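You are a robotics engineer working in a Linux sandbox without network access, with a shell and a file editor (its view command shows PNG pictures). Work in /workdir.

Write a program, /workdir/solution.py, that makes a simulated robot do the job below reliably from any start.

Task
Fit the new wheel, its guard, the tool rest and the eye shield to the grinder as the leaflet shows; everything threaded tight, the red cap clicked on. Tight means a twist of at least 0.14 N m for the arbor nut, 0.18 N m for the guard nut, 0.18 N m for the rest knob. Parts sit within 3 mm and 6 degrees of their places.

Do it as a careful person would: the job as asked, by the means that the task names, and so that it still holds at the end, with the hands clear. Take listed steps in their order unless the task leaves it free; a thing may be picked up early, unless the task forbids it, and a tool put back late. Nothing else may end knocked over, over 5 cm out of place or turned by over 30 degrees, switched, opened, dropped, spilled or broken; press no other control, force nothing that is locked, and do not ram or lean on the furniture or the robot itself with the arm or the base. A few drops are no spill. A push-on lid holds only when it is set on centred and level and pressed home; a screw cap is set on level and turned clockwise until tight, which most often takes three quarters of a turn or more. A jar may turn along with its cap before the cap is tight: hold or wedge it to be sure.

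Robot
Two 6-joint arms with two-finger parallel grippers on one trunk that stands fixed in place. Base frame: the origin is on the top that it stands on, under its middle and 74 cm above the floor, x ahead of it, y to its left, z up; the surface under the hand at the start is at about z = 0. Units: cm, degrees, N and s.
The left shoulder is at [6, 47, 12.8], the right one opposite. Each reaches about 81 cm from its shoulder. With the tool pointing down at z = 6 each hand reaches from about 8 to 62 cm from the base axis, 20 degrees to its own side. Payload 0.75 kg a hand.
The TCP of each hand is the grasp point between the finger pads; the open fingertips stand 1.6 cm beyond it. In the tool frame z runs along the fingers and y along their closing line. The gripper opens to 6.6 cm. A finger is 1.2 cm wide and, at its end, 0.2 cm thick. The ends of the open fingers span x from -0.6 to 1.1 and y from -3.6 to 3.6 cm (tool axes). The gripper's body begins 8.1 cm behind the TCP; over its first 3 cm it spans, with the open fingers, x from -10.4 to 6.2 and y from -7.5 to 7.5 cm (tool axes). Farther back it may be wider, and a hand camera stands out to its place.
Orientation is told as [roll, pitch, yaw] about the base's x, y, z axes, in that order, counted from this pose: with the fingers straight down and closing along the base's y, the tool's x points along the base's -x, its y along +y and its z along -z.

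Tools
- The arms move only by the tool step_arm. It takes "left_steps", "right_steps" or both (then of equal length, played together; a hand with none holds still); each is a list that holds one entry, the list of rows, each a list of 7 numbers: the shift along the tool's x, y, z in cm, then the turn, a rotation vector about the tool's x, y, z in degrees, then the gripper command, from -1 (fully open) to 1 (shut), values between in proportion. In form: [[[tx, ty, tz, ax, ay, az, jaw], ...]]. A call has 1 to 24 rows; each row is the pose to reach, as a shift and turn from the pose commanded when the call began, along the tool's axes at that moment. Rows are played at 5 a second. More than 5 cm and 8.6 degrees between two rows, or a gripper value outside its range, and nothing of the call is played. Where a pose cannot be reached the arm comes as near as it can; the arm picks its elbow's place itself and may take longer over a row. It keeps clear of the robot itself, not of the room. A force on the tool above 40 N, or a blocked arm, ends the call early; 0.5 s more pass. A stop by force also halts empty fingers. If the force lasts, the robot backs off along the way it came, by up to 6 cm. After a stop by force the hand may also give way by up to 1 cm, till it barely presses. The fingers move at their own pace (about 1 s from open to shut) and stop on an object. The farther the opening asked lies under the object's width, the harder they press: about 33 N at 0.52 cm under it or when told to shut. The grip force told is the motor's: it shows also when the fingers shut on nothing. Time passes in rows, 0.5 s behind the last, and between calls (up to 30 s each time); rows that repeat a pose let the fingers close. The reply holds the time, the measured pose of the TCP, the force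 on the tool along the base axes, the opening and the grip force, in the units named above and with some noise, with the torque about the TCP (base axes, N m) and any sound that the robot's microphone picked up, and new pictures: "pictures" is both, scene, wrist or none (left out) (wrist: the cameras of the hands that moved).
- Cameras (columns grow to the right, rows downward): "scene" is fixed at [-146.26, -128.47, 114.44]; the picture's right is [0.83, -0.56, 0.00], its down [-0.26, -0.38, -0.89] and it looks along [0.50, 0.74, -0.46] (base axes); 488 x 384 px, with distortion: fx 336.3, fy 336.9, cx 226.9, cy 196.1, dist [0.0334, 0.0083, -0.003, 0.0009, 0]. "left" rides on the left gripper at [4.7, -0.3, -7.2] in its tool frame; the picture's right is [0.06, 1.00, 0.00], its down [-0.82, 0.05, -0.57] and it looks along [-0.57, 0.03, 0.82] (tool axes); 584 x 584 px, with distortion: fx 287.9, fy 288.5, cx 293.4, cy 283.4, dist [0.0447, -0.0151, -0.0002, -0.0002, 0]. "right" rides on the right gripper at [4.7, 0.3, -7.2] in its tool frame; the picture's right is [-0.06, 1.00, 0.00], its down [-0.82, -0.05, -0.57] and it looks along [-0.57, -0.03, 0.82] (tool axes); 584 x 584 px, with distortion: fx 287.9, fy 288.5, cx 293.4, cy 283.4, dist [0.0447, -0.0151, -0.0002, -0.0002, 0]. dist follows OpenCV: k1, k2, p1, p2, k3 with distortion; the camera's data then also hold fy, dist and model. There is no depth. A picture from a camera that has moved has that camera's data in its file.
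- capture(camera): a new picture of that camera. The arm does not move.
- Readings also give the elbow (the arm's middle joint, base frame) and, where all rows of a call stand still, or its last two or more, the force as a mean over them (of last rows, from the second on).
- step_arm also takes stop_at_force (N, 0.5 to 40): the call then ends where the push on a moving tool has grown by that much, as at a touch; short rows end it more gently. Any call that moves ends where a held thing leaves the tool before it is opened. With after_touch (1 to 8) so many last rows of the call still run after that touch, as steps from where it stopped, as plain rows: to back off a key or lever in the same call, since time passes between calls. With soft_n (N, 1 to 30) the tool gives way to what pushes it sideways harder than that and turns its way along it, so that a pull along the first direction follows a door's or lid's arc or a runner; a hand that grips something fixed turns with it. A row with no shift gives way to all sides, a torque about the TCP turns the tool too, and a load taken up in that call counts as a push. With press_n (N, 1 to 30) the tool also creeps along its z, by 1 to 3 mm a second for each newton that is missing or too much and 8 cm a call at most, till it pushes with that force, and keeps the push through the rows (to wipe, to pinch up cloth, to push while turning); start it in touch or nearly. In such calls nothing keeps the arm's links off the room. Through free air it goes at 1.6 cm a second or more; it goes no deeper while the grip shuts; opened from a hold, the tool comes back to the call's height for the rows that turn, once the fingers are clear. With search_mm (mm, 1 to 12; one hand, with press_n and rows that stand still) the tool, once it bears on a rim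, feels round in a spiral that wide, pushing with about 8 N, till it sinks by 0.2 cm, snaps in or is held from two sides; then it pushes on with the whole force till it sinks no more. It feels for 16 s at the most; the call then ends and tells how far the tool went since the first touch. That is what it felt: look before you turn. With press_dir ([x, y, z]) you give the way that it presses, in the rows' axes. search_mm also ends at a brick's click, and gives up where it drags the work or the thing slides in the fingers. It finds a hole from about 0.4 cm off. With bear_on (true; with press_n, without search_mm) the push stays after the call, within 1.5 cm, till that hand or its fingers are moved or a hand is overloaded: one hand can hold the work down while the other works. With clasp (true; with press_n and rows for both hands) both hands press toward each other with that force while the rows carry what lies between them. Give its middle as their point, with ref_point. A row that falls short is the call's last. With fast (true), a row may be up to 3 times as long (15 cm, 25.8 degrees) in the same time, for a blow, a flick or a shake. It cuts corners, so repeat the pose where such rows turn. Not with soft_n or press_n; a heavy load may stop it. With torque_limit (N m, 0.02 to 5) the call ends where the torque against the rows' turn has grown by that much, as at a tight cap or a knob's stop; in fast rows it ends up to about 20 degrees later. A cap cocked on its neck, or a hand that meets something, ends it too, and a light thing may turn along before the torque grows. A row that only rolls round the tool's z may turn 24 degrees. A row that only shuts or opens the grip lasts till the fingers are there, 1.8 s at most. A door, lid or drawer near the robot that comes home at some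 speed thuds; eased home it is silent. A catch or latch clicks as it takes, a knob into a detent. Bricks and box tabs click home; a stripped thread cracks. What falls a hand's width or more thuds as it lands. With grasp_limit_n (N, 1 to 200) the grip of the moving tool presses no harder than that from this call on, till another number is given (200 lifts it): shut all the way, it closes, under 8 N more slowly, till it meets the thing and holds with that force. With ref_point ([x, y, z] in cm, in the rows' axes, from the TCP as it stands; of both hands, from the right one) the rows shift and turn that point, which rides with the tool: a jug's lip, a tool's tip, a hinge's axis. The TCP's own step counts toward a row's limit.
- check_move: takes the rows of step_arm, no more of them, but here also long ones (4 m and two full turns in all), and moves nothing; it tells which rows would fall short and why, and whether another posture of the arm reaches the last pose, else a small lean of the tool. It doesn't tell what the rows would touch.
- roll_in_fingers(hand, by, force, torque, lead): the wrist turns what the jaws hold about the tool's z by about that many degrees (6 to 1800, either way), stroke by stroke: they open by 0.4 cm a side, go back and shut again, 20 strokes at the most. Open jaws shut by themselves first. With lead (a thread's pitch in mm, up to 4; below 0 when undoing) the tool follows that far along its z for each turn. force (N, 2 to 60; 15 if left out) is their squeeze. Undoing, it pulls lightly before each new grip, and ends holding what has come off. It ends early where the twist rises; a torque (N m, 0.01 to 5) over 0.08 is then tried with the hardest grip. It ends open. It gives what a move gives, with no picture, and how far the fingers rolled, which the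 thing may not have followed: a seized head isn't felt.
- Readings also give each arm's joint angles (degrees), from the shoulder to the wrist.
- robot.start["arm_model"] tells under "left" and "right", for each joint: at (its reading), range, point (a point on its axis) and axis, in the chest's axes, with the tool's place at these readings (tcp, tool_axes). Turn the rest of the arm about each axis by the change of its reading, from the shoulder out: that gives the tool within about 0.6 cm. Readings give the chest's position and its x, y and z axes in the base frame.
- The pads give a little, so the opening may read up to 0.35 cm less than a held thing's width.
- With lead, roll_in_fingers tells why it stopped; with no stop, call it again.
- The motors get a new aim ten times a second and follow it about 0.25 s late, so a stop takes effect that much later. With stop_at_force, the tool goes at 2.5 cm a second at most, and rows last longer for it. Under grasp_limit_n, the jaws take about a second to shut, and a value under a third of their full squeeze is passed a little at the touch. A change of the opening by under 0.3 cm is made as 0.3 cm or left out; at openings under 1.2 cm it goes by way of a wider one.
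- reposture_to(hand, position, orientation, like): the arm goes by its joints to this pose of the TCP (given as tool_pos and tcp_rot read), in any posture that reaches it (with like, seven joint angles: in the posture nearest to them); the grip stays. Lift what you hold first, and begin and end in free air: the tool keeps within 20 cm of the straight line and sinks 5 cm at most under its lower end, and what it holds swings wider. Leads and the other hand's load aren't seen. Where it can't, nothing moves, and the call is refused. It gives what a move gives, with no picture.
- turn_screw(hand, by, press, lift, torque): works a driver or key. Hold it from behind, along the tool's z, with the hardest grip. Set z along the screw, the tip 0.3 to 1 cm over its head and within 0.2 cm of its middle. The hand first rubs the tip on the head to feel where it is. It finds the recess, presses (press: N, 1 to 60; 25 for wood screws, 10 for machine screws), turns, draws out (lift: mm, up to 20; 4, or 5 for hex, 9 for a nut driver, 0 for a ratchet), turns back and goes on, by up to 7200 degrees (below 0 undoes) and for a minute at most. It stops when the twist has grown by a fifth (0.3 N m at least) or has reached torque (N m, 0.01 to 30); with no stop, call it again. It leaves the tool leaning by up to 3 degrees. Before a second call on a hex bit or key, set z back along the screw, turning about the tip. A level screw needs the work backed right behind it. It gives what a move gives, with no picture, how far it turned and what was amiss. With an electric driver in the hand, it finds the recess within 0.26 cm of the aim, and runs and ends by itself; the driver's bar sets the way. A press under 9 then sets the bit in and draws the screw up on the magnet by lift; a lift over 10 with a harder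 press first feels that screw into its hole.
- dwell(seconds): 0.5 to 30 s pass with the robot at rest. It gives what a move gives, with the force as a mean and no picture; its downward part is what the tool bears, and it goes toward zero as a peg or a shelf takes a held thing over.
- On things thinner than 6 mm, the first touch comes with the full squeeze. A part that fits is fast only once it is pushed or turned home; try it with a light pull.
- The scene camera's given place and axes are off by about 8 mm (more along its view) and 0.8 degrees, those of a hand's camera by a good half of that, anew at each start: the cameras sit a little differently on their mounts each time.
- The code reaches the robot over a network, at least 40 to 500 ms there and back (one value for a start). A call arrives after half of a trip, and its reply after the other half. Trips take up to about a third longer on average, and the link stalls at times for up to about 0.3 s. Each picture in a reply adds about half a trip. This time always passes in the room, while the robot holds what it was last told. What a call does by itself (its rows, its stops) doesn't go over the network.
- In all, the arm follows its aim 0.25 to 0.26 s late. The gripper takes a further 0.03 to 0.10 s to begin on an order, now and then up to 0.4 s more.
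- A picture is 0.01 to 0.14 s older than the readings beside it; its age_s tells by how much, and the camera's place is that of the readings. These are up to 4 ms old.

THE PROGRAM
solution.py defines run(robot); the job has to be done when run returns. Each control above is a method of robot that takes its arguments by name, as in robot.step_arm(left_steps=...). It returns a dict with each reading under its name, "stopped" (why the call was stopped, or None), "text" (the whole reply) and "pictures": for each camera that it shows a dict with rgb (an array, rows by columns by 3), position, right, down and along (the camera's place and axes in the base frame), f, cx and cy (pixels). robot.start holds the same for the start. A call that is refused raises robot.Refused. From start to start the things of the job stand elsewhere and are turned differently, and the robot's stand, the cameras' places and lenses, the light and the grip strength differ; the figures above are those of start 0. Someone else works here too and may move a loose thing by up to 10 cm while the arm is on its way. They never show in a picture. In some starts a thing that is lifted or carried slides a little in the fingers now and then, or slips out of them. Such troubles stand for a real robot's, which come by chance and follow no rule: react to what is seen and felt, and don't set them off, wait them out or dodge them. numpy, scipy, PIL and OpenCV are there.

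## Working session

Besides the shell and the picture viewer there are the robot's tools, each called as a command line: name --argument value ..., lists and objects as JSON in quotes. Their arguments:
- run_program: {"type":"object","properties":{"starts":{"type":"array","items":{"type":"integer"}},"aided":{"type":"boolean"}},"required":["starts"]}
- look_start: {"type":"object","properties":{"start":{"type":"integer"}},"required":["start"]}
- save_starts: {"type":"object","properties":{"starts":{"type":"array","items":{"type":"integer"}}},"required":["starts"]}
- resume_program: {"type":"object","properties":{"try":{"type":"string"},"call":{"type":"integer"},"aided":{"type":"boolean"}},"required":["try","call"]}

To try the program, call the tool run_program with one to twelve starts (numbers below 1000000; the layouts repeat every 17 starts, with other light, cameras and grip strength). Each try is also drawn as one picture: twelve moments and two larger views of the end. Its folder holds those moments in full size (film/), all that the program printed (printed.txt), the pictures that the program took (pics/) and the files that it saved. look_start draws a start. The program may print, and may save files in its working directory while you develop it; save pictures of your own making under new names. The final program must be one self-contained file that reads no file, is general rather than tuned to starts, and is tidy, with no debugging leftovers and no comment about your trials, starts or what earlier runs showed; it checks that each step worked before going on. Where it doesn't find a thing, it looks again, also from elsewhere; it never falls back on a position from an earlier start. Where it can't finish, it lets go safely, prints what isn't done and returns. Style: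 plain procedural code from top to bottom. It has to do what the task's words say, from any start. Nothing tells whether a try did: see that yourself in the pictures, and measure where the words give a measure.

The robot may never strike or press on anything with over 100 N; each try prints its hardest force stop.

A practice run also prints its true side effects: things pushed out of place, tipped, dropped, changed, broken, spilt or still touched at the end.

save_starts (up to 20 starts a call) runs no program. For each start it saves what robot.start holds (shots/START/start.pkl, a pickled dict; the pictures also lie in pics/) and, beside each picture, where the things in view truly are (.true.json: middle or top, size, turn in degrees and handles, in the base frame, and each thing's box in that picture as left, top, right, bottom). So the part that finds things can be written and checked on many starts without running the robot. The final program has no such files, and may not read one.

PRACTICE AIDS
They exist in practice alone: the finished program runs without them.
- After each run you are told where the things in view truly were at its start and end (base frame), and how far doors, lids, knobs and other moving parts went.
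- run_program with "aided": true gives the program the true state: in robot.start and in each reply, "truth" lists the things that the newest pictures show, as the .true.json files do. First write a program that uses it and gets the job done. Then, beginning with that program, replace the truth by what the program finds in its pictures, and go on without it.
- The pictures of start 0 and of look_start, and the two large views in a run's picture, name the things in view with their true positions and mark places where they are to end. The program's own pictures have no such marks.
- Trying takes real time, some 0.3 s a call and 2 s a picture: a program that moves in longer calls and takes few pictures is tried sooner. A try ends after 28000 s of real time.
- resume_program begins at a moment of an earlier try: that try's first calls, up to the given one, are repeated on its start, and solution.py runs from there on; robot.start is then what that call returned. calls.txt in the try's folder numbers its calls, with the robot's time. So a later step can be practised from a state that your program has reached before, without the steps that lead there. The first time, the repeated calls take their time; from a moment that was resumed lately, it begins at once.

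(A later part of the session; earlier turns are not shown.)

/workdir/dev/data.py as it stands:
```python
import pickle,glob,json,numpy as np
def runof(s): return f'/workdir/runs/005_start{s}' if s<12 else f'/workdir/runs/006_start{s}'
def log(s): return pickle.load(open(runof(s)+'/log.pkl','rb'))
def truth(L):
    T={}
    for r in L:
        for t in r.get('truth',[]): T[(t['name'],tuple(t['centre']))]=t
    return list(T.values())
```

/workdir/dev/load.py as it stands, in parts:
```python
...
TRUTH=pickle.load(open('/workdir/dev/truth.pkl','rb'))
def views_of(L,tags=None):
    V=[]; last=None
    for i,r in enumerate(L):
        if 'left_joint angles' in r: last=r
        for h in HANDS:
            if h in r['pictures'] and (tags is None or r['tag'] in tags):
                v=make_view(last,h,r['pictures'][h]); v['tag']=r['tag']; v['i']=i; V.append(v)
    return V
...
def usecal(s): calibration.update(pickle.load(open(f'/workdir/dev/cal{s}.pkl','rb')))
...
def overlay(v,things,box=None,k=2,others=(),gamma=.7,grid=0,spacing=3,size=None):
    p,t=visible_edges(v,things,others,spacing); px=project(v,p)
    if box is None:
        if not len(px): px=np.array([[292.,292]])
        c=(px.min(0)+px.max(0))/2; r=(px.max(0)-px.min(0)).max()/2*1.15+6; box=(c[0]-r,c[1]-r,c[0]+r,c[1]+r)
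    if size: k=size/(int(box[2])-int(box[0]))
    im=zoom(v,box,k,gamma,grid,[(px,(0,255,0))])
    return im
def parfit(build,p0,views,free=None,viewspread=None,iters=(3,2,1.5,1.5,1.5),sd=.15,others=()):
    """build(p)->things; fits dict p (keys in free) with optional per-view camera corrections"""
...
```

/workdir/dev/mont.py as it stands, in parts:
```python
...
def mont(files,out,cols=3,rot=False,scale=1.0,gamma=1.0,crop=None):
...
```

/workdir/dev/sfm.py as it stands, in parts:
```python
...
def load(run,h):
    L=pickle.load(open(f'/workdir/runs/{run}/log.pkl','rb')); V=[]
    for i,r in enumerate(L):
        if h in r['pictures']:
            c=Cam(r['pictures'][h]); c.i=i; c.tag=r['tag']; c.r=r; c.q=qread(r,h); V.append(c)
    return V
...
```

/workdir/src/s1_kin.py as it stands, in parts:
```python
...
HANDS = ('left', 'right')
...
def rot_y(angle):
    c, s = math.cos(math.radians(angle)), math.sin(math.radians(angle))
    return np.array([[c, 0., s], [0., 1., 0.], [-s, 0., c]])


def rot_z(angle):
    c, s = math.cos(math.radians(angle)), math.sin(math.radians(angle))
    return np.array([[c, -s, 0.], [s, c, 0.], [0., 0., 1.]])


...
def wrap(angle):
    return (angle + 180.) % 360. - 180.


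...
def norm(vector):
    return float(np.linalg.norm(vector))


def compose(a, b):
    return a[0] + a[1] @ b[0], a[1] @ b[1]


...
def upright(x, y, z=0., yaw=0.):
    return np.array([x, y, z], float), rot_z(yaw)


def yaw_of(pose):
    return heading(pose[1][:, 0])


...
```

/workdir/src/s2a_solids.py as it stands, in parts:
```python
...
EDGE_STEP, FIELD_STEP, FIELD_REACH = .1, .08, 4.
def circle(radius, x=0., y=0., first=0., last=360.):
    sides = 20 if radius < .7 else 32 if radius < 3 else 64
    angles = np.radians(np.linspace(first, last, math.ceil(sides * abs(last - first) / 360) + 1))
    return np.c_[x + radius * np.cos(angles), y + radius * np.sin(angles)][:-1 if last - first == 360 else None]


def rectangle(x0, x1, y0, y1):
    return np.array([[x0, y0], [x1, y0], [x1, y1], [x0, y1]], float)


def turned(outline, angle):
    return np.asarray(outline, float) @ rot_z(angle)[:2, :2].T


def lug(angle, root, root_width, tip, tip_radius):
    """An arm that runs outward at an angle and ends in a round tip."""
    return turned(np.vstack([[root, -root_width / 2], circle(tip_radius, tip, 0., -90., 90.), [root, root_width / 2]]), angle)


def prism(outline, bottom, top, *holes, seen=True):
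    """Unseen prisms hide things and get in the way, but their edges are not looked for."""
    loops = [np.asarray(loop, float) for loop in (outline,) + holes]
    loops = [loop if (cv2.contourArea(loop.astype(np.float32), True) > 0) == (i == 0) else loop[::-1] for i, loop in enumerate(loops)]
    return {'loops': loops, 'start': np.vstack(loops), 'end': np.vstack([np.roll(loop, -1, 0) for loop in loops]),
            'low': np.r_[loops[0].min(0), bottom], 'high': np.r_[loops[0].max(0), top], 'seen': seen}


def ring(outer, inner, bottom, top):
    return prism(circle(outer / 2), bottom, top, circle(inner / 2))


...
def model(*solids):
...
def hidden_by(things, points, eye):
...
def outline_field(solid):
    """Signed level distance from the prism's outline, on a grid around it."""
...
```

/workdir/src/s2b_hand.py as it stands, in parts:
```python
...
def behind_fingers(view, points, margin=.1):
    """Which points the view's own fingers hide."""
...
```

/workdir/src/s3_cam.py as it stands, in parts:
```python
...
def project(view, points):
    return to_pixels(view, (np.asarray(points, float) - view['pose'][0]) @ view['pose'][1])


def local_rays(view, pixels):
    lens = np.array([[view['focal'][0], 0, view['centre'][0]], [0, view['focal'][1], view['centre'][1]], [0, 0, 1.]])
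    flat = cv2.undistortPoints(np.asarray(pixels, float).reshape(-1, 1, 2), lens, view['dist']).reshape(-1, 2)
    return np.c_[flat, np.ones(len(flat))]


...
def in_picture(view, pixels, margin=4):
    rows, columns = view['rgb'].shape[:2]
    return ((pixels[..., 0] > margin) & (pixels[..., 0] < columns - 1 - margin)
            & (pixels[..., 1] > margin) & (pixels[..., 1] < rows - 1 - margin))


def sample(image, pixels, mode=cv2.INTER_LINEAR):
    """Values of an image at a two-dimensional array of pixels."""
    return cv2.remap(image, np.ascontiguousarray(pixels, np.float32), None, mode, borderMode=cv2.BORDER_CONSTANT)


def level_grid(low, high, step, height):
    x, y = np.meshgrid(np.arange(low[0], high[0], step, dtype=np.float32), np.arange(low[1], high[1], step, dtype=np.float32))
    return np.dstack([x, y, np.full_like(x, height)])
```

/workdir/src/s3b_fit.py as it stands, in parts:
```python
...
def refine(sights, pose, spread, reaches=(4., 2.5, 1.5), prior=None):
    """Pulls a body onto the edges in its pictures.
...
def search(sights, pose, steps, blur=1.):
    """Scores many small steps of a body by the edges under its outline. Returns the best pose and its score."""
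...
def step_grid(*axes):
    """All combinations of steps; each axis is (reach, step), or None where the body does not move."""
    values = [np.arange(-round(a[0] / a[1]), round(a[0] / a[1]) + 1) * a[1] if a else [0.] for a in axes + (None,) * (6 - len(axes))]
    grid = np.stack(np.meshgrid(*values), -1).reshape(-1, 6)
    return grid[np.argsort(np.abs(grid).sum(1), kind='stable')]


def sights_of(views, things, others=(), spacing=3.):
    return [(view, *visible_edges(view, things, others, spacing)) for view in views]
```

View /tmp/m.png

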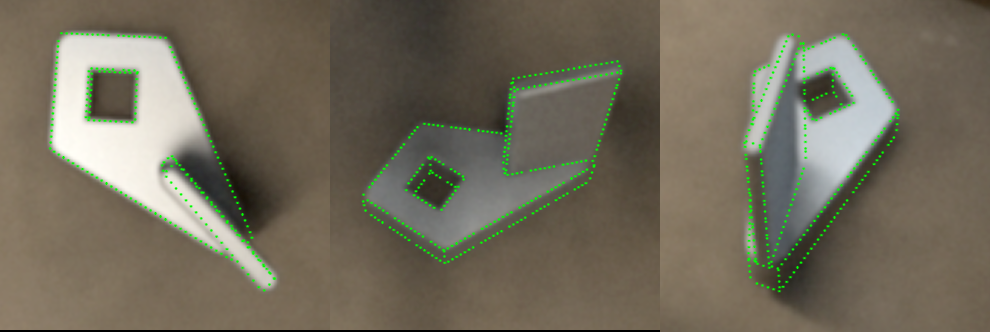

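```bash
cd /workdir && cat > src/s2c_models.py <<'E'


# ----------------------------------------------------------------------------- shapes of the grinder and its parts
# The grinder's frame lies on the table under the shaft. A part's frame lies at the foot of its main hole,
# turned as the part sits on the grinder.

PLATE, STUD_TIP, SHAFT_TIP, POST_TIP = 12.6, 18.4, 18., 19.05
STUD_ANGLES = (0., 115., -115.)
STUDS = [tuple(turned((8.1, 0.), angle)) for angle in STUD_ANGLES]
POST, REST_SCREW, REST_PIN = (-7.8, 6.25), (-9.4, -5.4), (-9.4, -3.)


def square(half, x=0., y=0.):
    return rectangle(x - half, x + half, y - half, y + half)


def pin(radius, at, bottom, top):
    return prism(circle(radius, *at), bottom, top - .13), prism(circle(radius - .11, *at), top - .03, top)


def grinder_model():
    rest_arm = np.vstack([(-3.5, .99), circle(.5, -10.3, -1.66, 107., 180.), circle(.5, -10.3, -6.45, 180., 270.), (-8.38, -6.95), (-2.5, -3.66)])
    solids = [prism(circle(5.), 10.55, PLATE, circle(1.82)), prism(circle(4.9), 10.55, 12., seen=False),
              prism(lug(141.3, 3., 3.39, 10., 1.), 11.77, PLATE), prism(rest_arm, 11.77, PLATE),
              prism(square(.4, *POST), PLATE, 18.2), *pin(.27, POST, 18.2, POST_TIP),
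              *pin(.3, REST_SCREW, PLATE, 14.1), *pin(.3, REST_PIN, PLATE, 13.5),
              prism(circle(.75), 12., 13.8), *pin(.6, (0., 0.), 13.8, SHAFT_TIP),
              prism(rectangle(-5.1, 5.1, -8.8, -7.85), 2.5, 11.15), prism(rectangle(-4.2, 3.2, -8., -3.), 2.5, 10., seen=False),
              prism(circle(4.3), 2.5, 10.55, seen=False), prism(rectangle(-7., 7., -10., 6.), 0., 2.5, seen=False)]
    for angle, stud in zip(STUD_ANGLES, STUDS):
        solids += [prism(lug(angle, 3., 3.29, 8.1, 1.), 11.77, PLATE), *pin(.3, stud, PLATE, STUD_TIP)]
    return model(*solids)


def guard_plate(bottom, top, *holes):
    disc = np.vstack([circle(7.1, 0., 0., -140., 130.), circle(3.6, 0., 0., 130., 220.)])
    return [prism(disc, bottom, top, *holes)] + [prism(lug(angle, 6., 2.75, 8.1, 1.09), bottom, top, circle(.38, *stud))
                                                 for angle, stud in zip(STUD_ANGLES, STUDS)]


def knob_outline():
    angles = np.radians(np.arange(32) * 11.25)
    return np.c_[np.cos(angles), np.sin(angles)] * (1.36 + .15 * np.cos(4 * angles))[:, None]


GRINDER = grinder_model()
SHAPES = {
    'bearing': model(ring(3.5, 1.6, 0., 1.1), ring(3., 2.05, 1.1, 1.11)),
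    'guard back': model(*guard_plate(0., .3, circle(1.93)), ring(4.75, 3.87, .3, 1.3)),
    'collar': model(ring(2.5, 1.55, 0., 1.)),
    'flange': model(ring(4.4, 1.34, 0., .8)),
    'bush': model(ring(2.5, 1.3, 0., 1.6)),
    'wheel': model(ring(12.5, 2.58, 0., 1.6), ring(6.3, 2.58, 1.6, 1.61)),
    'arbor nut': model(ring(3., 1.2, 0., 1.2)),
    'sleeve': model(ring(1.3, .7, 0., 4.5)),
    'hood': model(*guard_plate(4.5, 4.8), prism(circle(2.2), 4.8, 6.1),
                  prism(np.vstack([circle(7.1, 0., 0., -140., 130.), circle(6.85, 0., 0., 130., -140.)]), 0., 4.5)),
    'guard nut': model(ring(2.58, .63, .75, 1.6), ring(1.3, .63, 0., .75)),
    'tool rest': model(prism(rectangle(-1.4, 1.4, -1.5, 3.75), 0., .7, circle(.36), circle(.36, 0., 2.4)),
                       prism(rectangle(-1.4, 2.87, 3.75, 4.22), .1, 5.2)),
    'knob': model(prism(knob_outline(), 1.5, 2.5), prism(circle(.88), 0., 1.5)),
    'spark guard': model(prism([(-1.1, 1.1), (-1.1, -1.), (2.2, -2.55), (2.55, -2.2), (1., 1.1)], 0., .8, square(.45)),
                         prism(turned(rectangle(1.45, 3.45, -.14, .14), -45.), .8, 4.2)),
    'eye shield': model(prism(square(.85), 0., 4.8, square(.45)), prism(turned(rectangle(1.04, 7.07, -.15, .15), -140.), .3, 4.8)),
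    'cap': model(prism(circle(.85), 0., 1.4)),
    'block': model(prism(circle(3.6), 0., 3.)),
    'peg board': model(prism(rectangle(-1.8, 1.8, -6., 6.), 0., 1.2), *[prism(circle(.24, 0., y), 1.2, 2.8) for y in (-4.2, 0., 4.2)]),
}
E
python - <<'E'
exec(open('/workdir/dev/load.py').read())
usecal(1)
L=pickle.load(open('/workdir/runs/004_start1/log.pkl','rb'))
V=views_of(L)
G=upright(40.18,-22.18)
T=[(GRINDER,G),(model(prism(rectangle(-7,7,-10,6),0,2.5)),G)]
print([(i,v['tag'],v['pose'][0].round().tolist()) for i,v in enumerate(V)])
V=views_of(loadlog(1))
V=[v for v in V if in_picture(v,project(v,[40,-22,2]),100)]
mont([overlay(v,T,size=500,spacing=2) for v in V[:6]],'/tmp/m.png',3,True)
E
```

```text
[(0, None, [25.0, 47.0, 39.0]), (1, None, [28.0, -49.0, 38.0]), (2, 'grinder', [38.0, -24.0, 35.0]), (3, 'grinder', [39.0, -25.0, 32.0]), (4, 'grinder', [36.0, -27.0, 31.0]), (5, 'grinder', [32.0, -21.0, 30.0]), (6, 'grinder', [36.0, -17.0, 31.0]), (7, 'grinder', [41.0, -12.0, 29.0]), (8, 'grinder', [27.0, -24.0, 26.0]), (9, 'grinder', [31.0, -34.0, 26.0]), (10, 'grinder', [41.0, -36.0, 29.0]), (11, 'grinder', [47.0, -32.0, 30.0]), (12, 'grinder', [23.0, -34.0, 24.0]), (13, 'grinder', [37.0, -44.0, 24.0]), (14, 'grinder', [22.0, -17.0, 24.0]), (15, 'grinder', [35.0, -27.0, 32.0]), (16, 'guard sleeve', [43.0, -72.0, 15.0]), (17, 'guard sleeve', [43.0, -64.0, 15.0]), (18, 'guard sleeve', [35.0, -76.0, 13.0]), (19, 'guard nut', [12.0, -64.0, 17.0]), (20, 'guard nut', [17.0, -58.0, 16.0]), (21, 'guard nut', [3.0, -63.0, 15.0]), (22, 'spark guard', [30.0, -63.0, 17.0]), (23, 'spark guard', [30.0, -55.0, 16.0]), (24, 'spark guard', [22.0, -67.0, 15.0]), (25, 'peg board', [36.0, -60.0, 20.0]), (26, 'peg board', [36.0, -53.0, 17.0]), (27, 'peg board', [30.0, -66.0, 16.0]), (28, 'guard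 hood', [46.0, -44.0, 20.0]), (29, 'guard hood', [42.0, -38.0, 19.0]), (30, 'guard hood', [42.0, -52.0, 16.0]), (31, 'rest knob', [21.0, -39.0, 17.0]), (32, 'rest knob', [15.0, -35.0, 16.0]), (33, 'rest knob', [21.0, -48.0, 15.0]), (34, 'wheel flange', [31.0, 3.0, 15.0]), (35, 'wheel flange', [35.0, 10.0, 13.0]), (36, 'wheel flange', [23.0, 3.0, 12.0]), (37, 'new grinding wheel', [50.0, 20.0, 17.0]), (38, 'new grinding wheel', [41.0, 9.0, 14.0])]
```

View /tmp/m.png

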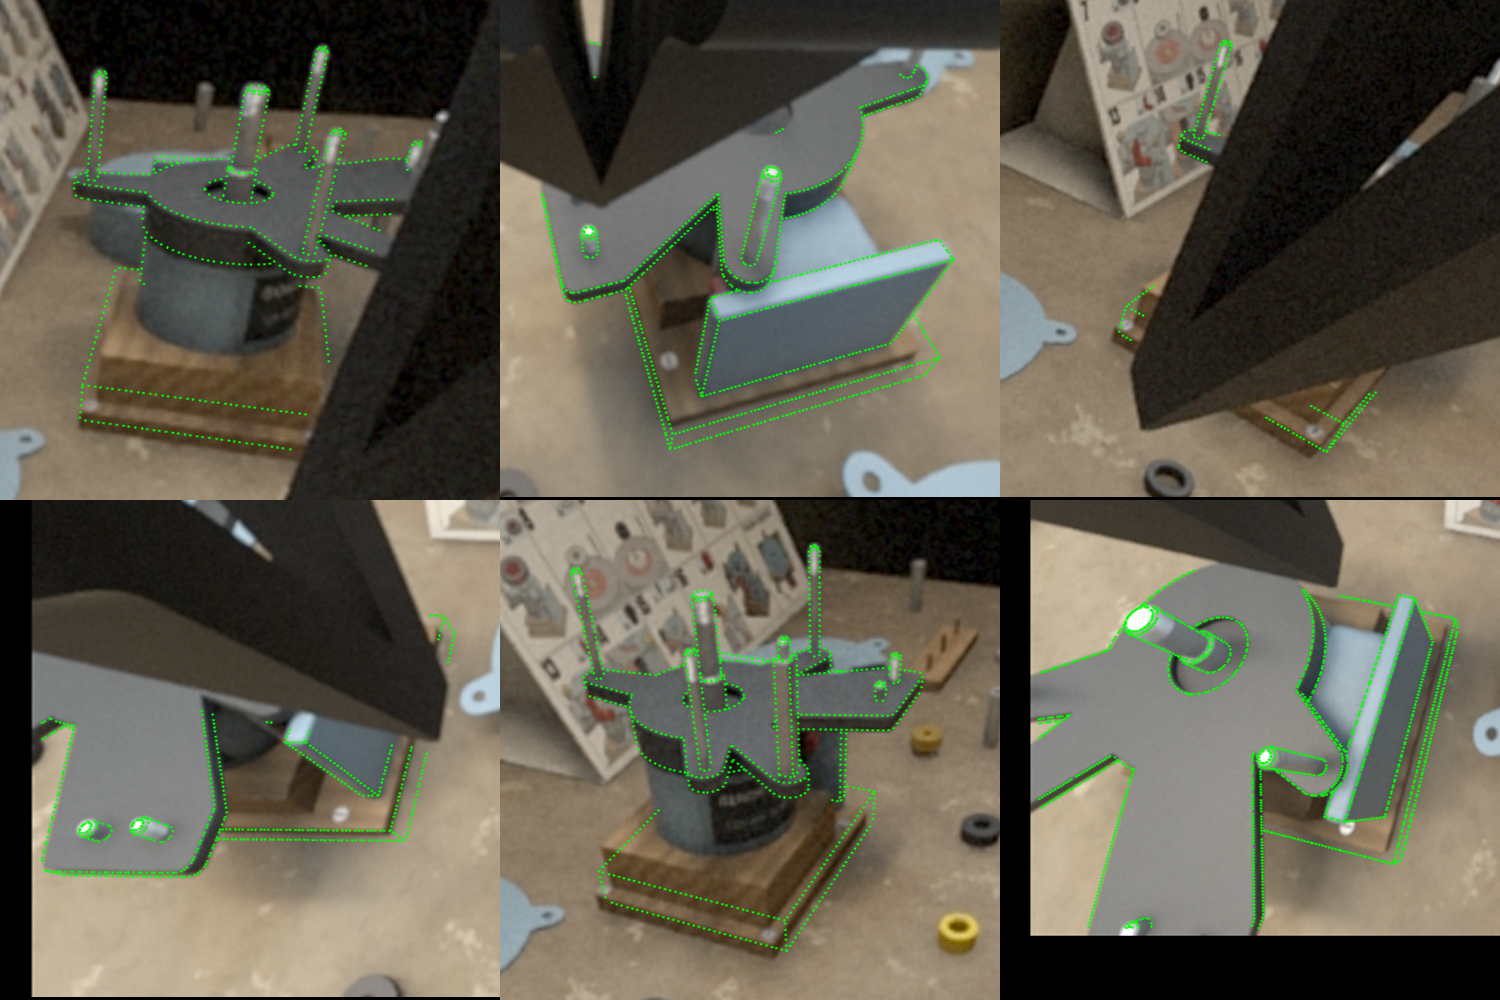

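```bash
cd /workdir && rm /tmp/m.png; python - <<'E'
exec(open('/workdir/dev/load.py').read())
usecal(1)
G=upright(40.18,-22.18)
V=views_of(loadlog(1))+views_of(pickle.load(open('/workdir/runs/004_start1/log.pkl','rb')),['grinder'])
V=[v for v in V if in_picture(v,project(v,[40,-22,2]),60)]
top=model(*[dict(s,seen=False) for s in GRINDER['solids'] if s['low'][2]>1])
B=lambda p:[(model(prism(rectangle(p['x0'],p['x1'],p['y0'],p['y1']),0,p['h']),prism(rectangle(p['a0'],p['a1'],p['b0'],p['b1']),p['h'],p['k']),prism(circle(p['r']),p['k'],10.5)),G)]
top=model(*[s for s in GRINDER['solids'] if s['low'][2]>1 and not (s['low'][2]==2.5 and s['high'][2]==10.55)])
p=parfit(B,dict(x0=-6.8,x1=6.8,y0=-9.3,y1=6.8,h=1.2,a0=-5.6,a1=5.6,b0=-5.6,b1=5.6,k=4,r=4.2),V,None,None,iters=(8,6,4,3,2,1.5),sd=.6,others=[(top,G)])
ims=[overlay(V[k],B(p),size=400,spacing=2,others=[(top,G)]) for k in (0,1,4)]
usecal(0)
L=pickle.load(open('/workdir/runs/004_start0/log.pkl','rb'))
V=views_of(loadlog(0)); V=[v for v in V if in_picture(v,project(v,[60,-20,8]),20)]
def LF(p): return [(model(prism(rectangle(0,p['l'],-p['w'],p['w']),-.3,0)),(np.array([p['x'],p['y'],p['z']]),rot_y(-p['a_t'])))]
p=parfit(LF,dict(l=30.6,w=21,x=54.35,y=-30.6,z=.1,a_t=60),V,None,None,iters=(12,8,6,4,3,2,1.5),sd=.6)
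ims+=[overlay(v,LF(p),box=(0,0,584,584),size=400,spacing=4) for v in V[:6]]; print(len(V))
mont(ims,'/tmp/m.png',3,True)
E
```

```text
agree 0.557 x0=-6.74 x1=6.85 y0=-9.20 y1=7.15 h=1.46 a0=-5.94 a1=6.09 b0=-5.02 b1=6.17 k=4.80 r=4.75
agree 0.663 l=30.21 w=21.08 x=53.63 y=-30.50 z=0.52 a_t=60.20
13
```

View /tmp/m.png

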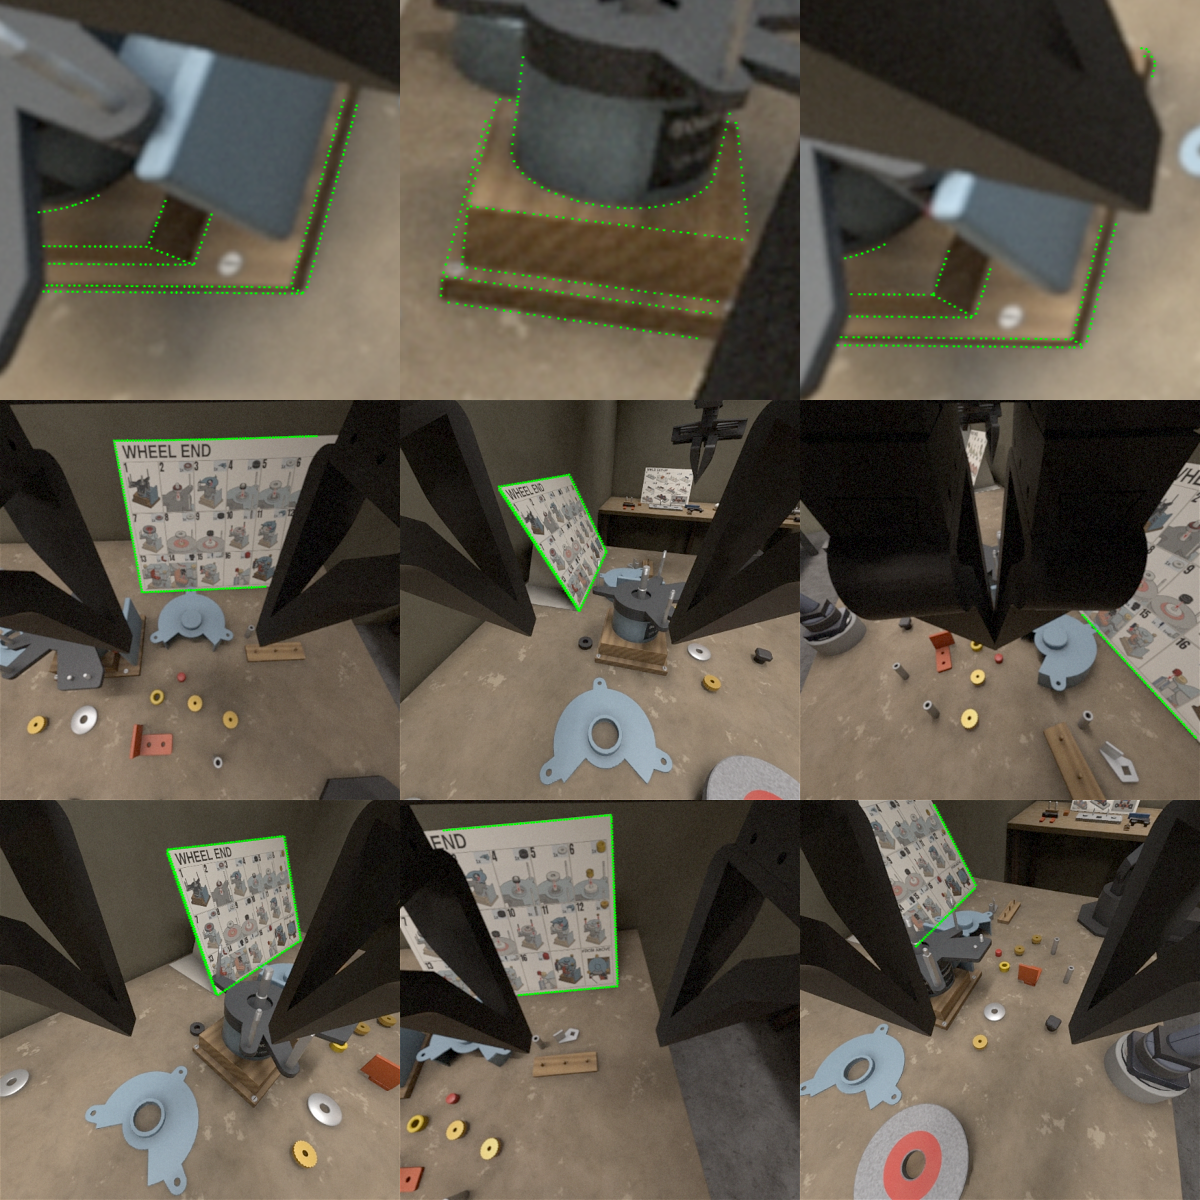

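```bash
cd /workdir && python - <<'E'
import re
s=open('src/s2c_models.py').read()
s=s.replace("""              prism(rectangle(-5.1, 5.1, -8.8, -7.85), 2.5, 11.15), prism(rectangle(-4.2, 3.2, -8., -3.), 2.5, 10., seen=False),
              prism(circle(4.3), 2.5, 10.55, seen=False), prism(rectangle(-7., 7., -10., 6.), 0., 2.5, seen=False)]""",
"""              prism(rectangle(-5.1, 5.1, -8.8, -7.85), 1.5, 11.15), prism(rectangle(-4.4, 3.2, -8., -3.), 4.8, 10., seen=False),
              prism(circle(4.7), 4.8, 10.55, seen=False), prism(rectangle(-6., 6., -5., 6.1), 1.5, 4.8), prism(rectangle(-6.8, 6.8, -9.2, 7.1), 0., 1.5)]""")
open('src/s2c_models.py','w').write(s)
E
cat >> dev/load.py <<'E'
NAME={'guard back':'guard back','shaft collar':'collar','wheel flange':'flange','wheel bush':'bush','new grinding wheel':'wheel','guard sleeve':'sleeve','guard hood':'hood','tool rest':'tool rest','spark guard':'spark guard','eye shield':'eye shield','arbor nut':'arbor nut','guard nut':'guard nut','peg board':'peg board','post cap':'cap','rest knob':'knob','motor bearing':'bearing','wheel block':'block'}
def true_parts(T):
    out=[]
    for t in T:
        n=NAME.get(t['name'])
        if n:
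            m=SHAPES[n]; R=rot_z(t['yaw']+90); c=(m['low']+m['high'])/2
            out.append((n,(np.array([*(np.array(t['centre'])-R@c)[:2],t['foot_top_z'][0]]),R)))
    return out
E
python - <<'E'
exec(open('/workdir/dev/load.py').read())
def feat(rgb):
    l=np.log(rgb.astype(np.float32)+6); return np.stack([l[...,0]-l[...,2],l[...,1]-(l[...,0]+l[...,2])/2,l.mean(-1)],-1)
ST={}
for s in range(17):
    usecal(s); V=views_of(loadlog(s),['survey']); P=true_parts(TRUTH[s]); things=[(SHAPES[n],p) for n,p in P]
    gx=[t for t in TRUTH[s] if t['name']=='peg board']; 
    ref={}; pv={}
    for h in HANDS:
        A=[]
        for v in V:
            if v['hand']!=h: continue
            g=level_grid((10,-50),(55,60),1.,0.).reshape(-1,3); px=project(v,g); ok=in_picture(v,px)&(np.linalg.norm(g-v['pose'][0],axis=1)<55); g,px=g[ok],px[ok]; ok=~behind_fingers(v,g,.3)
            if ok.sum()>200: A.append(feat(sample(v['rgb'],px[ok][None])[0])); v['ref']=np.median(A[-1],0)
        ref[h]=np.median(np.vstack(A),0); pv[h]=np.array([np.median(a,0) for a in A])
        A=np.vstack(A)-ref[h]
        if s<6: print(s,h,ref[h],'per-view sd',pv[h].std(0),'mad',1.48*np.median(np.abs(A),0))
    for n,p in P:
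        m=SHAPES[n]; so=max(m['solids'][:1] if n not in('tool rest',) else m['solids'][:1],key=lambda s:s['high'][2]); g=level_grid(so['low'],so['high'],.15,so['high'][2]+.03).reshape(-1,3)
        cell=((g[:,:2]-so['low'][:2]+FIELD_REACH)/FIELD_STEP+.5).astype(int); g=g[outline_field(so)[cell[:,1],cell[:,0]]<-.13]; g=g[::max(1,len(g)//60)]; g=p[0]+g@p[1].T
        for v in V:
            px=project(v,g); ok=in_picture(v,px)&~behind_fingers(v,g,.3)
            if ok.mean()<.6 or norm(p[0]-v['pose'][0])>50: continue
            ok&=~hidden_by(things,g,v['pose'][0])
            if ok.sum()>5: ST.setdefault(n,[]).append(np.median(feat(sample(v['rgb'],px[ok][None])[0]),0)-ref[v['hand']])
for n,a in ST.items():
    a=np.array(a); print(f'{n:12}',len(a),*[np.percentile(a[:,k],[8,25,50,75,92]) for k in range(3)])
E
```

```text
0 left [0.38 0.03 4.67] per-view sd [0.   0.   0.07] mad [0.03 0.01 0.15]
0 right [0.39 0.02 4.48] per-view sd [0.03 0.   0.06] mad [0.04 0.01 0.24]
1 left [0.4  0.05 4.71] per-view sd [0.01 0.   0.09] mad [0.03 0.01 0.13]
1 right [0.32 0.04 4.93] per-view sd [0.15 0.   0.13] mad [0.07 0.01 0.26]
2 left [0.48 0.02 4.67] per-view sd [0.01 0.   0.1 ] mad [0.03 0.01 0.17]
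2 right [0.52 0.02 4.55] per-view sd [0.04 0.   0.09] mad [0.04 0.01 0.3 ]
3 left [0.33 0.02 4.66] per-view sd [0.   0.   0.08] mad [0.02 0.01 0.15]
3 right [0.36 0.03 4.71] per-view sd [0.02 0.   0.07] mad [0.03 0.01 0.26]
4 left [0.32 0.04 4.82] per-view sd [0.   0.   0.07] mad [0.02 0.01 0.13]
4 right [0.3  0.03 4.57] per-view sd [0.08 0.   0.11] mad [0.03 0.01 0.3 ]
5 left [0.38 0.05 4.87] per-view sd [0.02 0.   0.13] mad [0.04 0.01 0.2 ]
5 right [0.37 0.04 4.64] per-view sd [0.06 0.   0.09] mad [0.04 0.01 0.3 ]
guard back   77 [-0.63 -0.62 -0.61 -0.6  -0.58] [-0.01 -0.   -0.    0.    0.01] [0.15 0.23 0.3  0.37 0.43]
collar       96 [-0.3  -0.24 -0.16 -0.08 -0.03] [-0.03 -0.03 -0.03 -0.01 -0.01] [-0.63 -0.47 -0.27 -0.17 -0.08]
flange       150 [-0.38 -0.36 -0.34 -0.33 -0.32] [-0.04 -0.03 -0.03 -0.03 -0.02] [0.29 0.41 0.53 0.6  0.73]
bush         85 [0.08 0.35 0.59 0.69 0.82] [0.02 0.22 0.28 0.33 0.37] [-0.21 -0.06  0.12  0.29  0.39]
wheel        82 [-0.37 -0.36 -0.36 -0.35 -0.35] [-0.05 -0.04 -0.04 -0.04 -0.04] [0.15 0.21 0.25 0.32 0.38]
sleeve       226 [-0.31 -0.25 -0.17 -0.04 -0.01] [-0.03 -0.02 -0.02 -0.01 -0.  ] [-0.45 -0.25 -0.05  0.07  0.27]
hood         91 [-0.62 -0.61 -0.6  -0.59 -0.57] [-0.01 -0.01 -0.    0.    0.01] [0.2  0.35 0.4  0.48 0.52]
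tool rest    78 [0.45 0.54 0.67 0.9  1.03] [-0.23 -0.22 -0.22 -0.2  -0.18] [-0.55 -0.35 -0.18  0.01  0.17]
spark guard  78 [-0.38 -0.36 -0.34 -0.31 -0.22] [-0.04 -0.03 -0.03 -0.03 -0.02] [-0.03  0.21  0.48  0.8   0.91]
eye shield   59 [-1.2  -1.08 -0.97 -0.82 -0.29] [-0.12 -0.11 -0.1  -0.07 -0.03] [-0.37 -0.16 -0.03  0.1   0.16]
arbor nut    91 [-0.32 -0.3  -0.28 -0.19 -0.09] [-0.04 -0.04 -0.03 -0.03 -0.02] [-0.71 -0.52 -0.38 -0.24 -0.11]
guard nut    270 [0.07 0.39 0.55 0.64 0.69] [0.11 0.19 0.22 0.23 0.24] [-0.18 -0.02  0.23  0.43  0.68]
peg board    76 [0.26 0.28 0.28 0.29 0.31] [0.02 0.02 0.03 0.03 0.03] [-0.22 -0.16 -0.06 -0.    0.07]
cap          84 [-0.33  0.2   0.47  0.56  0.65] [-0.42 -0.39 -0.37 -0.11 -0.03] [-0.34 -0.21 -0.09  0.02  0.1 ]
knob         80 [-0.34 -0.32 -0.3  -0.28 -0.17] [-0.04 -0.04 -0.03 -0.03 -0.03] [-0.77 -0.61 -0.46 -0.21 -0.04]
bearing      80 [-0.15 -0.09 -0.04  0.03  0.08] [-0.23 -0.2  -0.14 -0.06 -0.03] [-0.11  0.03  0.12  0.29  0.41]
block        45 [0.09 0.11 0.12 0.13 0.24] [-0.19 -0.03 -0.02 -0.01 -0.01] [-0.57 -0.48 -0.41 -0.33 -0.19]
```

```bash
cd /workdir && cat >> src/s2c_models.py <<'E'
LEAFLET = model(prism(rectangle(0., 30.2, -21.1, 21.1), -.3, 0.))
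LEAFLET_LEAN = np.array([0., 0., .5]), rot_y(-60.2)
SHAPES.update(grinder=GRINDER)
E
cat > src/s5_find.py <<'E'


# ----------------------------------------------------------------------------- finding things

# Tones are red-blue and green-purple balances, counted from the table's: the two middles, then their spreads.
TONES = {'grey': (-.33, -.035, .11, .045), 'pale blue': (-.6, 0., .1, .045), 'blue': (-1., -.1, .25, .08), 'yellow': (.6, .25, .3, .09),
         'orange': (.75, -.22, .3, .07), 'red': (.5, -.38, .25, .09), 'wood': (.28, .03, .09, .04), 'grey and red': (0., -.16, .33, .13),
         'paper': (-.15, -.02, .12, .05), 'any': (0., 0., 99., 99.)}
# For each kind: its tone, how often its outline repeats in a turn (0: round), and the heights it may stand at.
LOOKS = {'grinder': ('grey', 1, (0.,)), 'wheel': ('grey', 0, (3.,)), 'hood': ('pale blue', 1, (0.,)), 'guard back': ('pale blue', 1, (0.,)),
         'peg board': ('wood', 2, (0.,)), 'tool rest': ('orange', 1, (0.,)), 'eye shield': ('blue', 1, (0.,)), 'cap': ('red', 0, (0.,)),
         'bush': ('yellow', 0, (0.,)), 'guard nut': ('yellow', 0, (0.,)), 'bearing': ('grey and red', 0, (0.,)), 'flange': ('grey', 0, (0.,)),
         'spark guard': ('grey', 1, (0.,)), 'knob': ('grey', 4, (0.,)), 'arbor nut': ('grey', 0, (0.,)), 'collar': ('grey', 0, (0.,)),
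         'sleeve': ('grey', 0, (0., 1.2))}
BENCH_LOW, BENCH_HIGH, MAP_STEP = np.array([-12., -84.]), np.array([76., 64.]), .25
table_tone, finger_masks = {}, {}


def balance(colours):
    level = np.log(colours.astype(np.float32) + 6)
    return np.stack([level[..., 0] - level[..., 2], level[..., 1] - (level[..., 0] + level[..., 2]) / 2], -1)


def likeness(view, colours, tone):
    """How much colours have the tone, and not the table's, from 0 to 1."""
    off = balance(colours) - table_tone[view['hand']]
    middle, spread = np.float32(TONES[tone][:2]), np.float32(TONES[tone][2:])
    return np.exp(-.25 * (((off - middle) / spread) ** 2).sum(-1) ** 2) * (1 - np.exp(-.25 * ((off / np.float32([.11, .05])) ** 2).sum(-1) ** 2))


def clear_pixels(view, things=()):
    """Mask of the pixels that show neither the hand's fingers nor any of the things."""
    rows, columns = view['rgb'].shape[:2]
    key = view['hand'], round(view['opening'], 1)
    if key not in finger_masks:
        rays = local_rays(view, level_grid((1.5, 1.5), (columns, rows), 4, 0.)[..., :2])
        free = ~behind_fingers(view, view['pose'][0] + 30 * rays @ view['pose'][1].T, .2)
        finger_masks[key] = free.reshape(-1, len(np.arange(1.5, columns, 4))).astype(np.uint8)
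    mask = cv2.resize(finger_masks[key], (columns, rows), interpolation=cv2.INTER_NEAREST)
    for shape, (origin, axes) in things:
        for solid in shape['solids']:
            outline = solid['loops'][0]
            bottom, top = [project(view, origin + np.c_[outline, np.full(len(outline), z)] @ axes.T) for z in (solid['low'][2], solid['high'][2])]
            if min(bottom.min(), top.min()) > -900:
                for polygon in [bottom, top, *np.stack([bottom, top, np.roll(top, 1, 0), np.roll(bottom, 1, 0)], 1)]:
                    cv2.fillPoly(mask, [np.round(polygon).astype(np.int32)], 0)
    return cv2.erode(mask, np.ones((3, 3), np.uint8))


def learn_table_tone(views):
    for hand in HANDS:
        colours = []
        for view in (view for view in views if view['hand'] == hand):
            pixels = project(view, level_grid((8., -55.), (52., 60.), 1., 0.))
            colours.append(sample(view['rgb'], pixels)[sample(clear_pixels(view), pixels, cv2.INTER_NEAREST) > 0])
        tones = balance(np.vstack(colours))
        counts, edges = np.histogram(tones[:, 0], np.arange(-.5, 1.5, .02))
        commonest = edges[np.convolve(counts, np.ones(5), 'same').argmax()]
        table_tone[hand] = np.median(tones[np.abs(tones[:, 0] - commonest) < .08], 0)


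def tone_map(views, masks, tone, height, low, high):
    """For each cell of a level plane, how much it has the tone in the views that see it, and the weight of those views."""
    grid = level_grid(low, high, MAP_STEP, height)
    total, weight = np.zeros(grid.shape[:2], np.float32), np.zeros(grid.shape[:2], np.float32)
    for view, mask in zip(views, masks):
        eye = view['pose'][0]
        first, last = [np.clip((eye[:2] + reach - low) / MAP_STEP, 0, grid.shape[1::-1]).astype(int) for reach in (-48, 48)]
        window = slice(first[1], last[1]), slice(first[0], last[0])
        if grid[window].size and eye[2] > height + 3:
            pixels = project(view, grid[window])
            seen = sample(mask, pixels, cv2.INTER_NEAREST) > 0
            near = 900 / ((grid[window][seen] - eye) ** 2).sum(-1)
            total[window][seen] += near * likeness(view, sample(view['rgb'], pixels)[seen], tone)
            weight[window][seen] += near
    return total, weight


def cross_section(shape, height, yaw, size):
    """The filled outlines that the shape has at a height, as a square stencil for the maps."""
    stencil = np.zeros((8 * size + 4, 8 * size + 4), np.uint8)
    for solid in shape['solids']:
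        if solid['low'][2] <= height <= solid['high'][2]:
            cv2.fillPoly(stencil, [np.round(turned(solid['loops'][0], yaw) / MAP_STEP * 4 + 4 * size + 1.5).astype(np.int32)], 255)
    return cv2.resize(stencil, (2 * size + 1, 2 * size + 1), interpolation=cv2.INTER_AREA).astype(np.float32) / 255


def proposals(views, masks, kind, low, high, count):
    """Places where the tone maps look like the kind, the likeliest first."""
    shape, (tone, repeats, stands) = SHAPES[kind], LOOKS[kind]
    main = shape['solids'][0]
    height = max(main['high'][2] - 2., .3 * main['low'][2] + .7 * main['high'][2]) if kind != 'grinder' else PLATE - .1
    size = math.ceil(np.linalg.norm(shape['edges'][:, :2], axis=1).max() / MAP_STEP) + 3
    found = []
    for stand in stands:
        total, weight = tone_map(views, masks, tone, stand + height, low, high)
        if kind == 'wheel':
            total += tone_map(views, masks, 'red', stand + height, low, high)[0]
        for yaw in np.arange(0., 360. / repeats, 10.) if repeats else (0.,):
            inside = cross_section(shape, height, yaw, size)
            around = cv2.dilate(inside, cv2.getStructuringElement(cv2.MORPH_ELLIPSE, (7, 7))) - inside
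            within, without = [cv2.filter2D(total, -1, stencil / stencil.sum(), borderType=cv2.BORDER_CONSTANT)
                               / (cv2.filter2D(weight, -1, stencil / stencil.sum(), borderType=cv2.BORDER_CONSTANT) + .1) for stencil in (inside, around)]
            score = within - .6 * without
            rows, columns = np.nonzero((score >= cv2.dilate(score, np.ones((7, 7), np.uint8))) & (score > .2))
            found += [(score[row, column], upright(*(low + MAP_STEP * np.array([column, row])), stand, yaw)) for row, column in zip(rows, columns)]
    chosen = []
    for score, pose in sorted(found, key=lambda entry: -entry[0]):
        if all(norm(pose[0] - other[0]) > 1. or abs(wrap(yaw_of(pose) - yaw_of(other))) > 15 and repeats < 3 for other in chosen):
            chosen.append(pose)
            if len(chosen) == count:
                break
    return chosen


def best_views(views, thing, others, count):
    """The views that show most of the thing, and largest."""
    shape, (origin, axes) = thing
    points = origin + shape['edges'][::len(shape['edges']) // 24, :3] @ axes.T
    worth = []
    for view in views:
        shown = in_picture(view, project(view, points))
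        if shown.any():
            shown[shown] = ~behind_fingers(view, points[shown]) & ~hidden_by(others, points[shown], view['pose'][0])
        worth.append(shown.mean() ** 2 / norm(origin - view['pose'][0]) if shown.mean() > .25 else 0.)
    return [views[i] for i in np.argsort(worth)[::-1][:count] if worth[i] > 0]


def fit_standing(views, kind, pose, others, reach=.5):
    """Fits a thing that stands level near pose. Returns its pose and how well its edges agree."""
    shape, turns = SHAPES[kind], LOOKS[kind][1] > 0
    radius = np.abs(shape['edges'][:, :2]).max()
    steps = step_grid((reach, .1), (reach, .1), None, None, None, (min(45., 6. + 20. / radius), 6. / radius) if turns else None)
    pose, _ = search(sights_of(views, [(shape, pose)], others, 4.), pose, steps)
    return refine(sights_of(views, [(shape, pose)], others), pose, [.3, .3, 0, 0, 0, 5. * turns], (2.5, 1.5))[:2]
E
cat > /tmp/t1.py <<'E'
exec(open('/workdir/dev/load.py').read())
GP={}
for s in range(17):
    usecal(s); finger_masks.clear(); V=views_of(loadlog(s),['survey']); t=time.time(); learn_table_tone(V); M=[clear_pixels(v) for v in V]
    P=proposals(V,M,'grinder',BENCH_LOW,BENCH_HIGH,4); t1=time.time(); o=[]
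    for p in P:
        B=best_views(V,(GRINDER,p),[],5)
        if B: q,a=fit_standing(B,'grinder',p,[]); o.append((a,q,p))
    o.sort(key=lambda e:-e[0]); GP[s]=o[0][1]
    print(s,round(t1-t,1),round(time.time()-t1,1),[(round(a,2),q[0][:2].round(2).tolist(),round(yaw_of(q),1)) for a,q,p in o[:3]],o[0][2][0][:2],flush=True)
pickle.dump(GP,open('/workdir/dev/gp.pkl','wb'))
E
python /tmp/t1.py
```

```text
0 1.9 0.8 [(0.57, [39.57, -1.87], 0.1), (0.19, [-0.59, 35.67], 63.6), (0.18, [-0.38, 34.41], -56.5)] [39.5 -2. ]
1 2.1 0.7 [(0.65, [40.21, -22.18], -0.3), (0.14, [0.13, 34.51], -56.8), (0.13, [0.06, 33.86], 67.6)] [ 40.25 -22.25]
2 1.8 0.9 [(0.55, [34.8, 3.16], -0.1), (0.2, [-3.86, -33.75], -60.4), (0.19, [-3.17, -32.27], -51.6)] [34.75  3.  ]
3 1.8 0.8 [(0.56, [39.97, -1.95], 0.2), (0.16, [-0.53, 35.2], 55.7), (0.15, [-0.53, 34.28], -56.0)] [40. -2.]
4 1.7 0.8 [(0.6, [40.39, -1.81], 0.4), (0.15, [-0.38, 34.88], 62.7), (0.14, [-0.36, 33.21], 55.8)] [40.25 -2.  ]
5 1.7 1.7 [(0.57, [35.48, 3.37], 0.4), (0.28, [36.14, 4.23], 7.4), (0.28, [35.61, 2.36], -3.9)] [35.5   3.25]
6 1.8 0.9 [(0.53, [35.47, 2.88], 0.3), (0.14, [-3.39, 33.7], 58.8), (0.13, [-3.25, 34.61], -43.2)] [35.5   2.75]
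7 2.1 0.8 [(0.5, [34.74, 3.56], 0.8), (0.25, [-3.4, -31.26], -66.7), (0.21, [-4.19, 34.0], -32.3)] [34.75  3.5 ]
8 1.8 0.9 [(0.55, [40.81, -2.32], -0.4), (0.16, [0.67, 34.01], 60.8), (0.15, [0.56, 29.46], -55.1)] [40.75 -2.25]
9 2.3 1.0 [(0.57, [34.52, 2.88], -0.2), (0.19, [-3.89, 35.52], -41.9), (0.19, [-3.97, 34.88], 62.1)] [34.5  3. ]
10 2.4 1.2 [(0.61, [40.11, 2.82], -0.3), (0.17, [-0.24, 35.57], 57.8), (0.15, [-0.18, 34.74], -56.7)] [40.    2.75]
11 2.4 1.7 [(0.58, [35.54, -6.96], 0.6), (0.25, [35.25, -6.01], 6.4), (0.17, [-3.46, 33.87], -43.1)] [35.5 -7. ]
12 2.1 0.9 [(0.56, [34.44, 3.08], -0.0), (0.16, [-4.32, 17.26], -61.5), (0.16, [-4.49, -34.89], -65.6)] [34.5  3. ]
13 2.2 0.8 [(0.58, [34.97, 2.75], -0.5), (0.15, [-3.89, 32.8], 50.4), (0.14, [-3.97, 34.74], 58.6)] [35.    2.75]
14 1.8 0.8 [(0.56, [35.11, -6.84], 0.6), (0.2, [-3.7, -33.04], -51.5), (0.19, [-3.78, -32.37], 59.4)] [35. -7.]
15 1.8 0.7 [(0.53, [40.62, -1.91], 0.2), (0.21, [-0.17, -35.23], -51.8), (0.18, [-0.16, -34.32], 58.0)] [40.5 -2. ]
16 1.8 0.8 [(0.53, [40.08, -1.94], 0.5), (0.2, [-0.12, -34.66], -52.7), (0.18, [-0.29, -33.73], 53.2)] [40. -2.]
```

```bash
cd /workdir && python - <<'E'
s=open('src/s2c_models.py').read()
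s=s.replace("""LEAFLET = model(prism(rectangle(0., 30.2, -21.1, 21.1), -.3, 0.))
LEAFLET_LEAN = np.array([0., 0., .5]), rot_y(-60.2)
SHAPES.update(grinder=GRINDER)
""","""LEAFLET = model(prism(rectangle(0., 30.2, -21.1, 21.1), -.1, 0.), prism(rectangle(0., 30.2, -21.1, 21.1), -9., -.2, seen=False))
LEAFLET_LEAN = np.array([0., 0., .5]), rot_y(-60.2)
""").replace("""SHAPES = {
""","""SHAPES = {
    'grinder': GRINDER,
    'leaflet': model(prism(rectangle(0., 6., -21.1, 21.1), 0., .7)),
""")
open('src/s2c_models.py','w').write(s)
s=open('src/s5_find.py').read()
s=s.replace("LOOKS = {'grinder': ('grey', 1, (0.,)), ","LOOKS = {'grinder': ('grey', 1, (0.,)), 'leaflet': ('paper', 1, (0.,)),\n         ")
s+='''

def find_leaflet(views, masks, others):
    """The pose of the leaflet's leaning board, or None."""
    found = [(.3, None)]
    for foot in proposals(views, masks, 'leaflet', BENCH_LOW, BENCH_HIGH, 40):
        if foot[0][0] > 25 and abs(yaw_of(foot)) < 50 and len(found) < 8:
            pose = compose(foot, LEAFLET_LEAN)
            near = best_views(views, (LEAFLET, pose), others, 6)
            for steps, blur in ((step_grid((2.5, .5), (4., .5), None, None, None, (7., 1.4)), 3.), (step_grid((.6, .15), (.6, .15), None, None, None, (1.6, .4)), 1.)):
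                pose, _ = search(sights_of(near, [(LEAFLET, pose)], others, 12.), pose, steps, blur)
            found.append(refine(sights_of(near, [(LEAFLET, pose)], others, 8.), pose, [.5, .5, .2, 0, .3, 2.])[1::-1])
    return max(found, key=lambda entry: entry[0])[1]
'''
open('src/s5_find.py','w').write(s)
E
cat > /tmp/t2.py <<'E'
exec(open('/workdir/dev/load.py').read())
GP=pickle.load(open('/workdir/dev/gp.pkl','rb')); LP={}
for s in range(17):
    usecal(s); finger_masks.clear(); V=views_of(loadlog(s),['survey']); t=time.time(); learn_table_tone(V); O=[(GRINDER,GP[s])]; M=[clear_pixels(v,O) for v in V]
    p=find_leaflet(V,M,O); LP[s]=p; l=[x for x in TRUTH[s] if 'leaflet' in x['name']]
    print(s,round(time.time()-t,1),p and (p[0]+[10.4,0,0],round(yaw_of(p),1),round(refine(sights_of(best_views(V,(LEAFLET,p),O,6),[(LEAFLET,p)],O),p,[.1]*6)[1],2)),l and (l[0]['centre'],l[0]['yaw']+90),flush=True)
pickle.dump(LP,open('/workdir/dev/lp.pkl','wb'))
E
python /tmp/t2.py
```

```text
0 3.4 (array([ 64.09, -30.55,   0.51]), 0.1, 0.81) ([64.0, -30.6, 13.3], 0.0)
1 4.4 (array([ 65.49, -49.99,   0.53]), -0.9, 0.92) []
2 4.9 (array([ 59.18, -26.07,   0.33]), -0.1, 0.77) ([58.9, -26.0, 13.3], 0.0)
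3 3.6 (array([ 65.28, -35.12,   0.26]), 1.3, 0.78) ([64.9, -35.1, 13.3], 1.0)
4 5.2 (array([ 65.02, -30.77,   0.59]), 0.2, 0.79) ([63.9, -31.0, 13.3], 0.0)
5 4.4 (array([ 60.05, -25.64,   0.54]), 0.3, 0.85) ([58.9, -26.0, 13.3], 0.0)
6 3.1 (array([ 59.77, -26.19,   0.13]), 0.1, 0.78) ([58.9, -26.0, 13.3], 0.0)
7 3.3 (array([ 60.03, -25.63,   0.19]), 0.2, 0.77) []
8 3.7 (array([ 65.27, -35.83,   0.49]), -1.8, 0.87) ([64.4, -35.5, 13.3], -1.0)
9 3.0 (array([ 59.1 , -26.59,   0.32]), -0.6, 0.87) ([59.3, -26.3, 13.3], 0.0)
10 3.6 (array([ 64.43, -26.5 ,   0.66]), -0.7, 0.76) ([64.1, -26.1, 13.3], 0.0)
11 3.0 (array([ 60.37, -35.12,   0.49]), 0.4, 0.79) ([59.0, -35.2, 13.3], 0.0)
12 2.5 (array([ 58.89, -30.21,   0.24]), 3.1, 0.7) ([59.0, -29.5, 13.3], 3.0)
13 3.0 (array([ 59.61, -27.75,   0.39]), -0.7, 0.83) ([59.5, -27.4, 13.3], 0.0)
14 4.4 (array([ 60.06, -34.93,   0.15]), 1.5, 0.78) ([59.3, -35.2, 13.3], 1.0)
15 5.5 (array([ 65.36, -36.6 ,   0.51]), 0.8, 0.89) ([64.2, -36.6, 13.3], 1.0)
16 3.5 (array([ 65.43, -30.42,   0.48]), -1.2, 0.68) ([64.9, -30.6, 13.3], -1.0)
```

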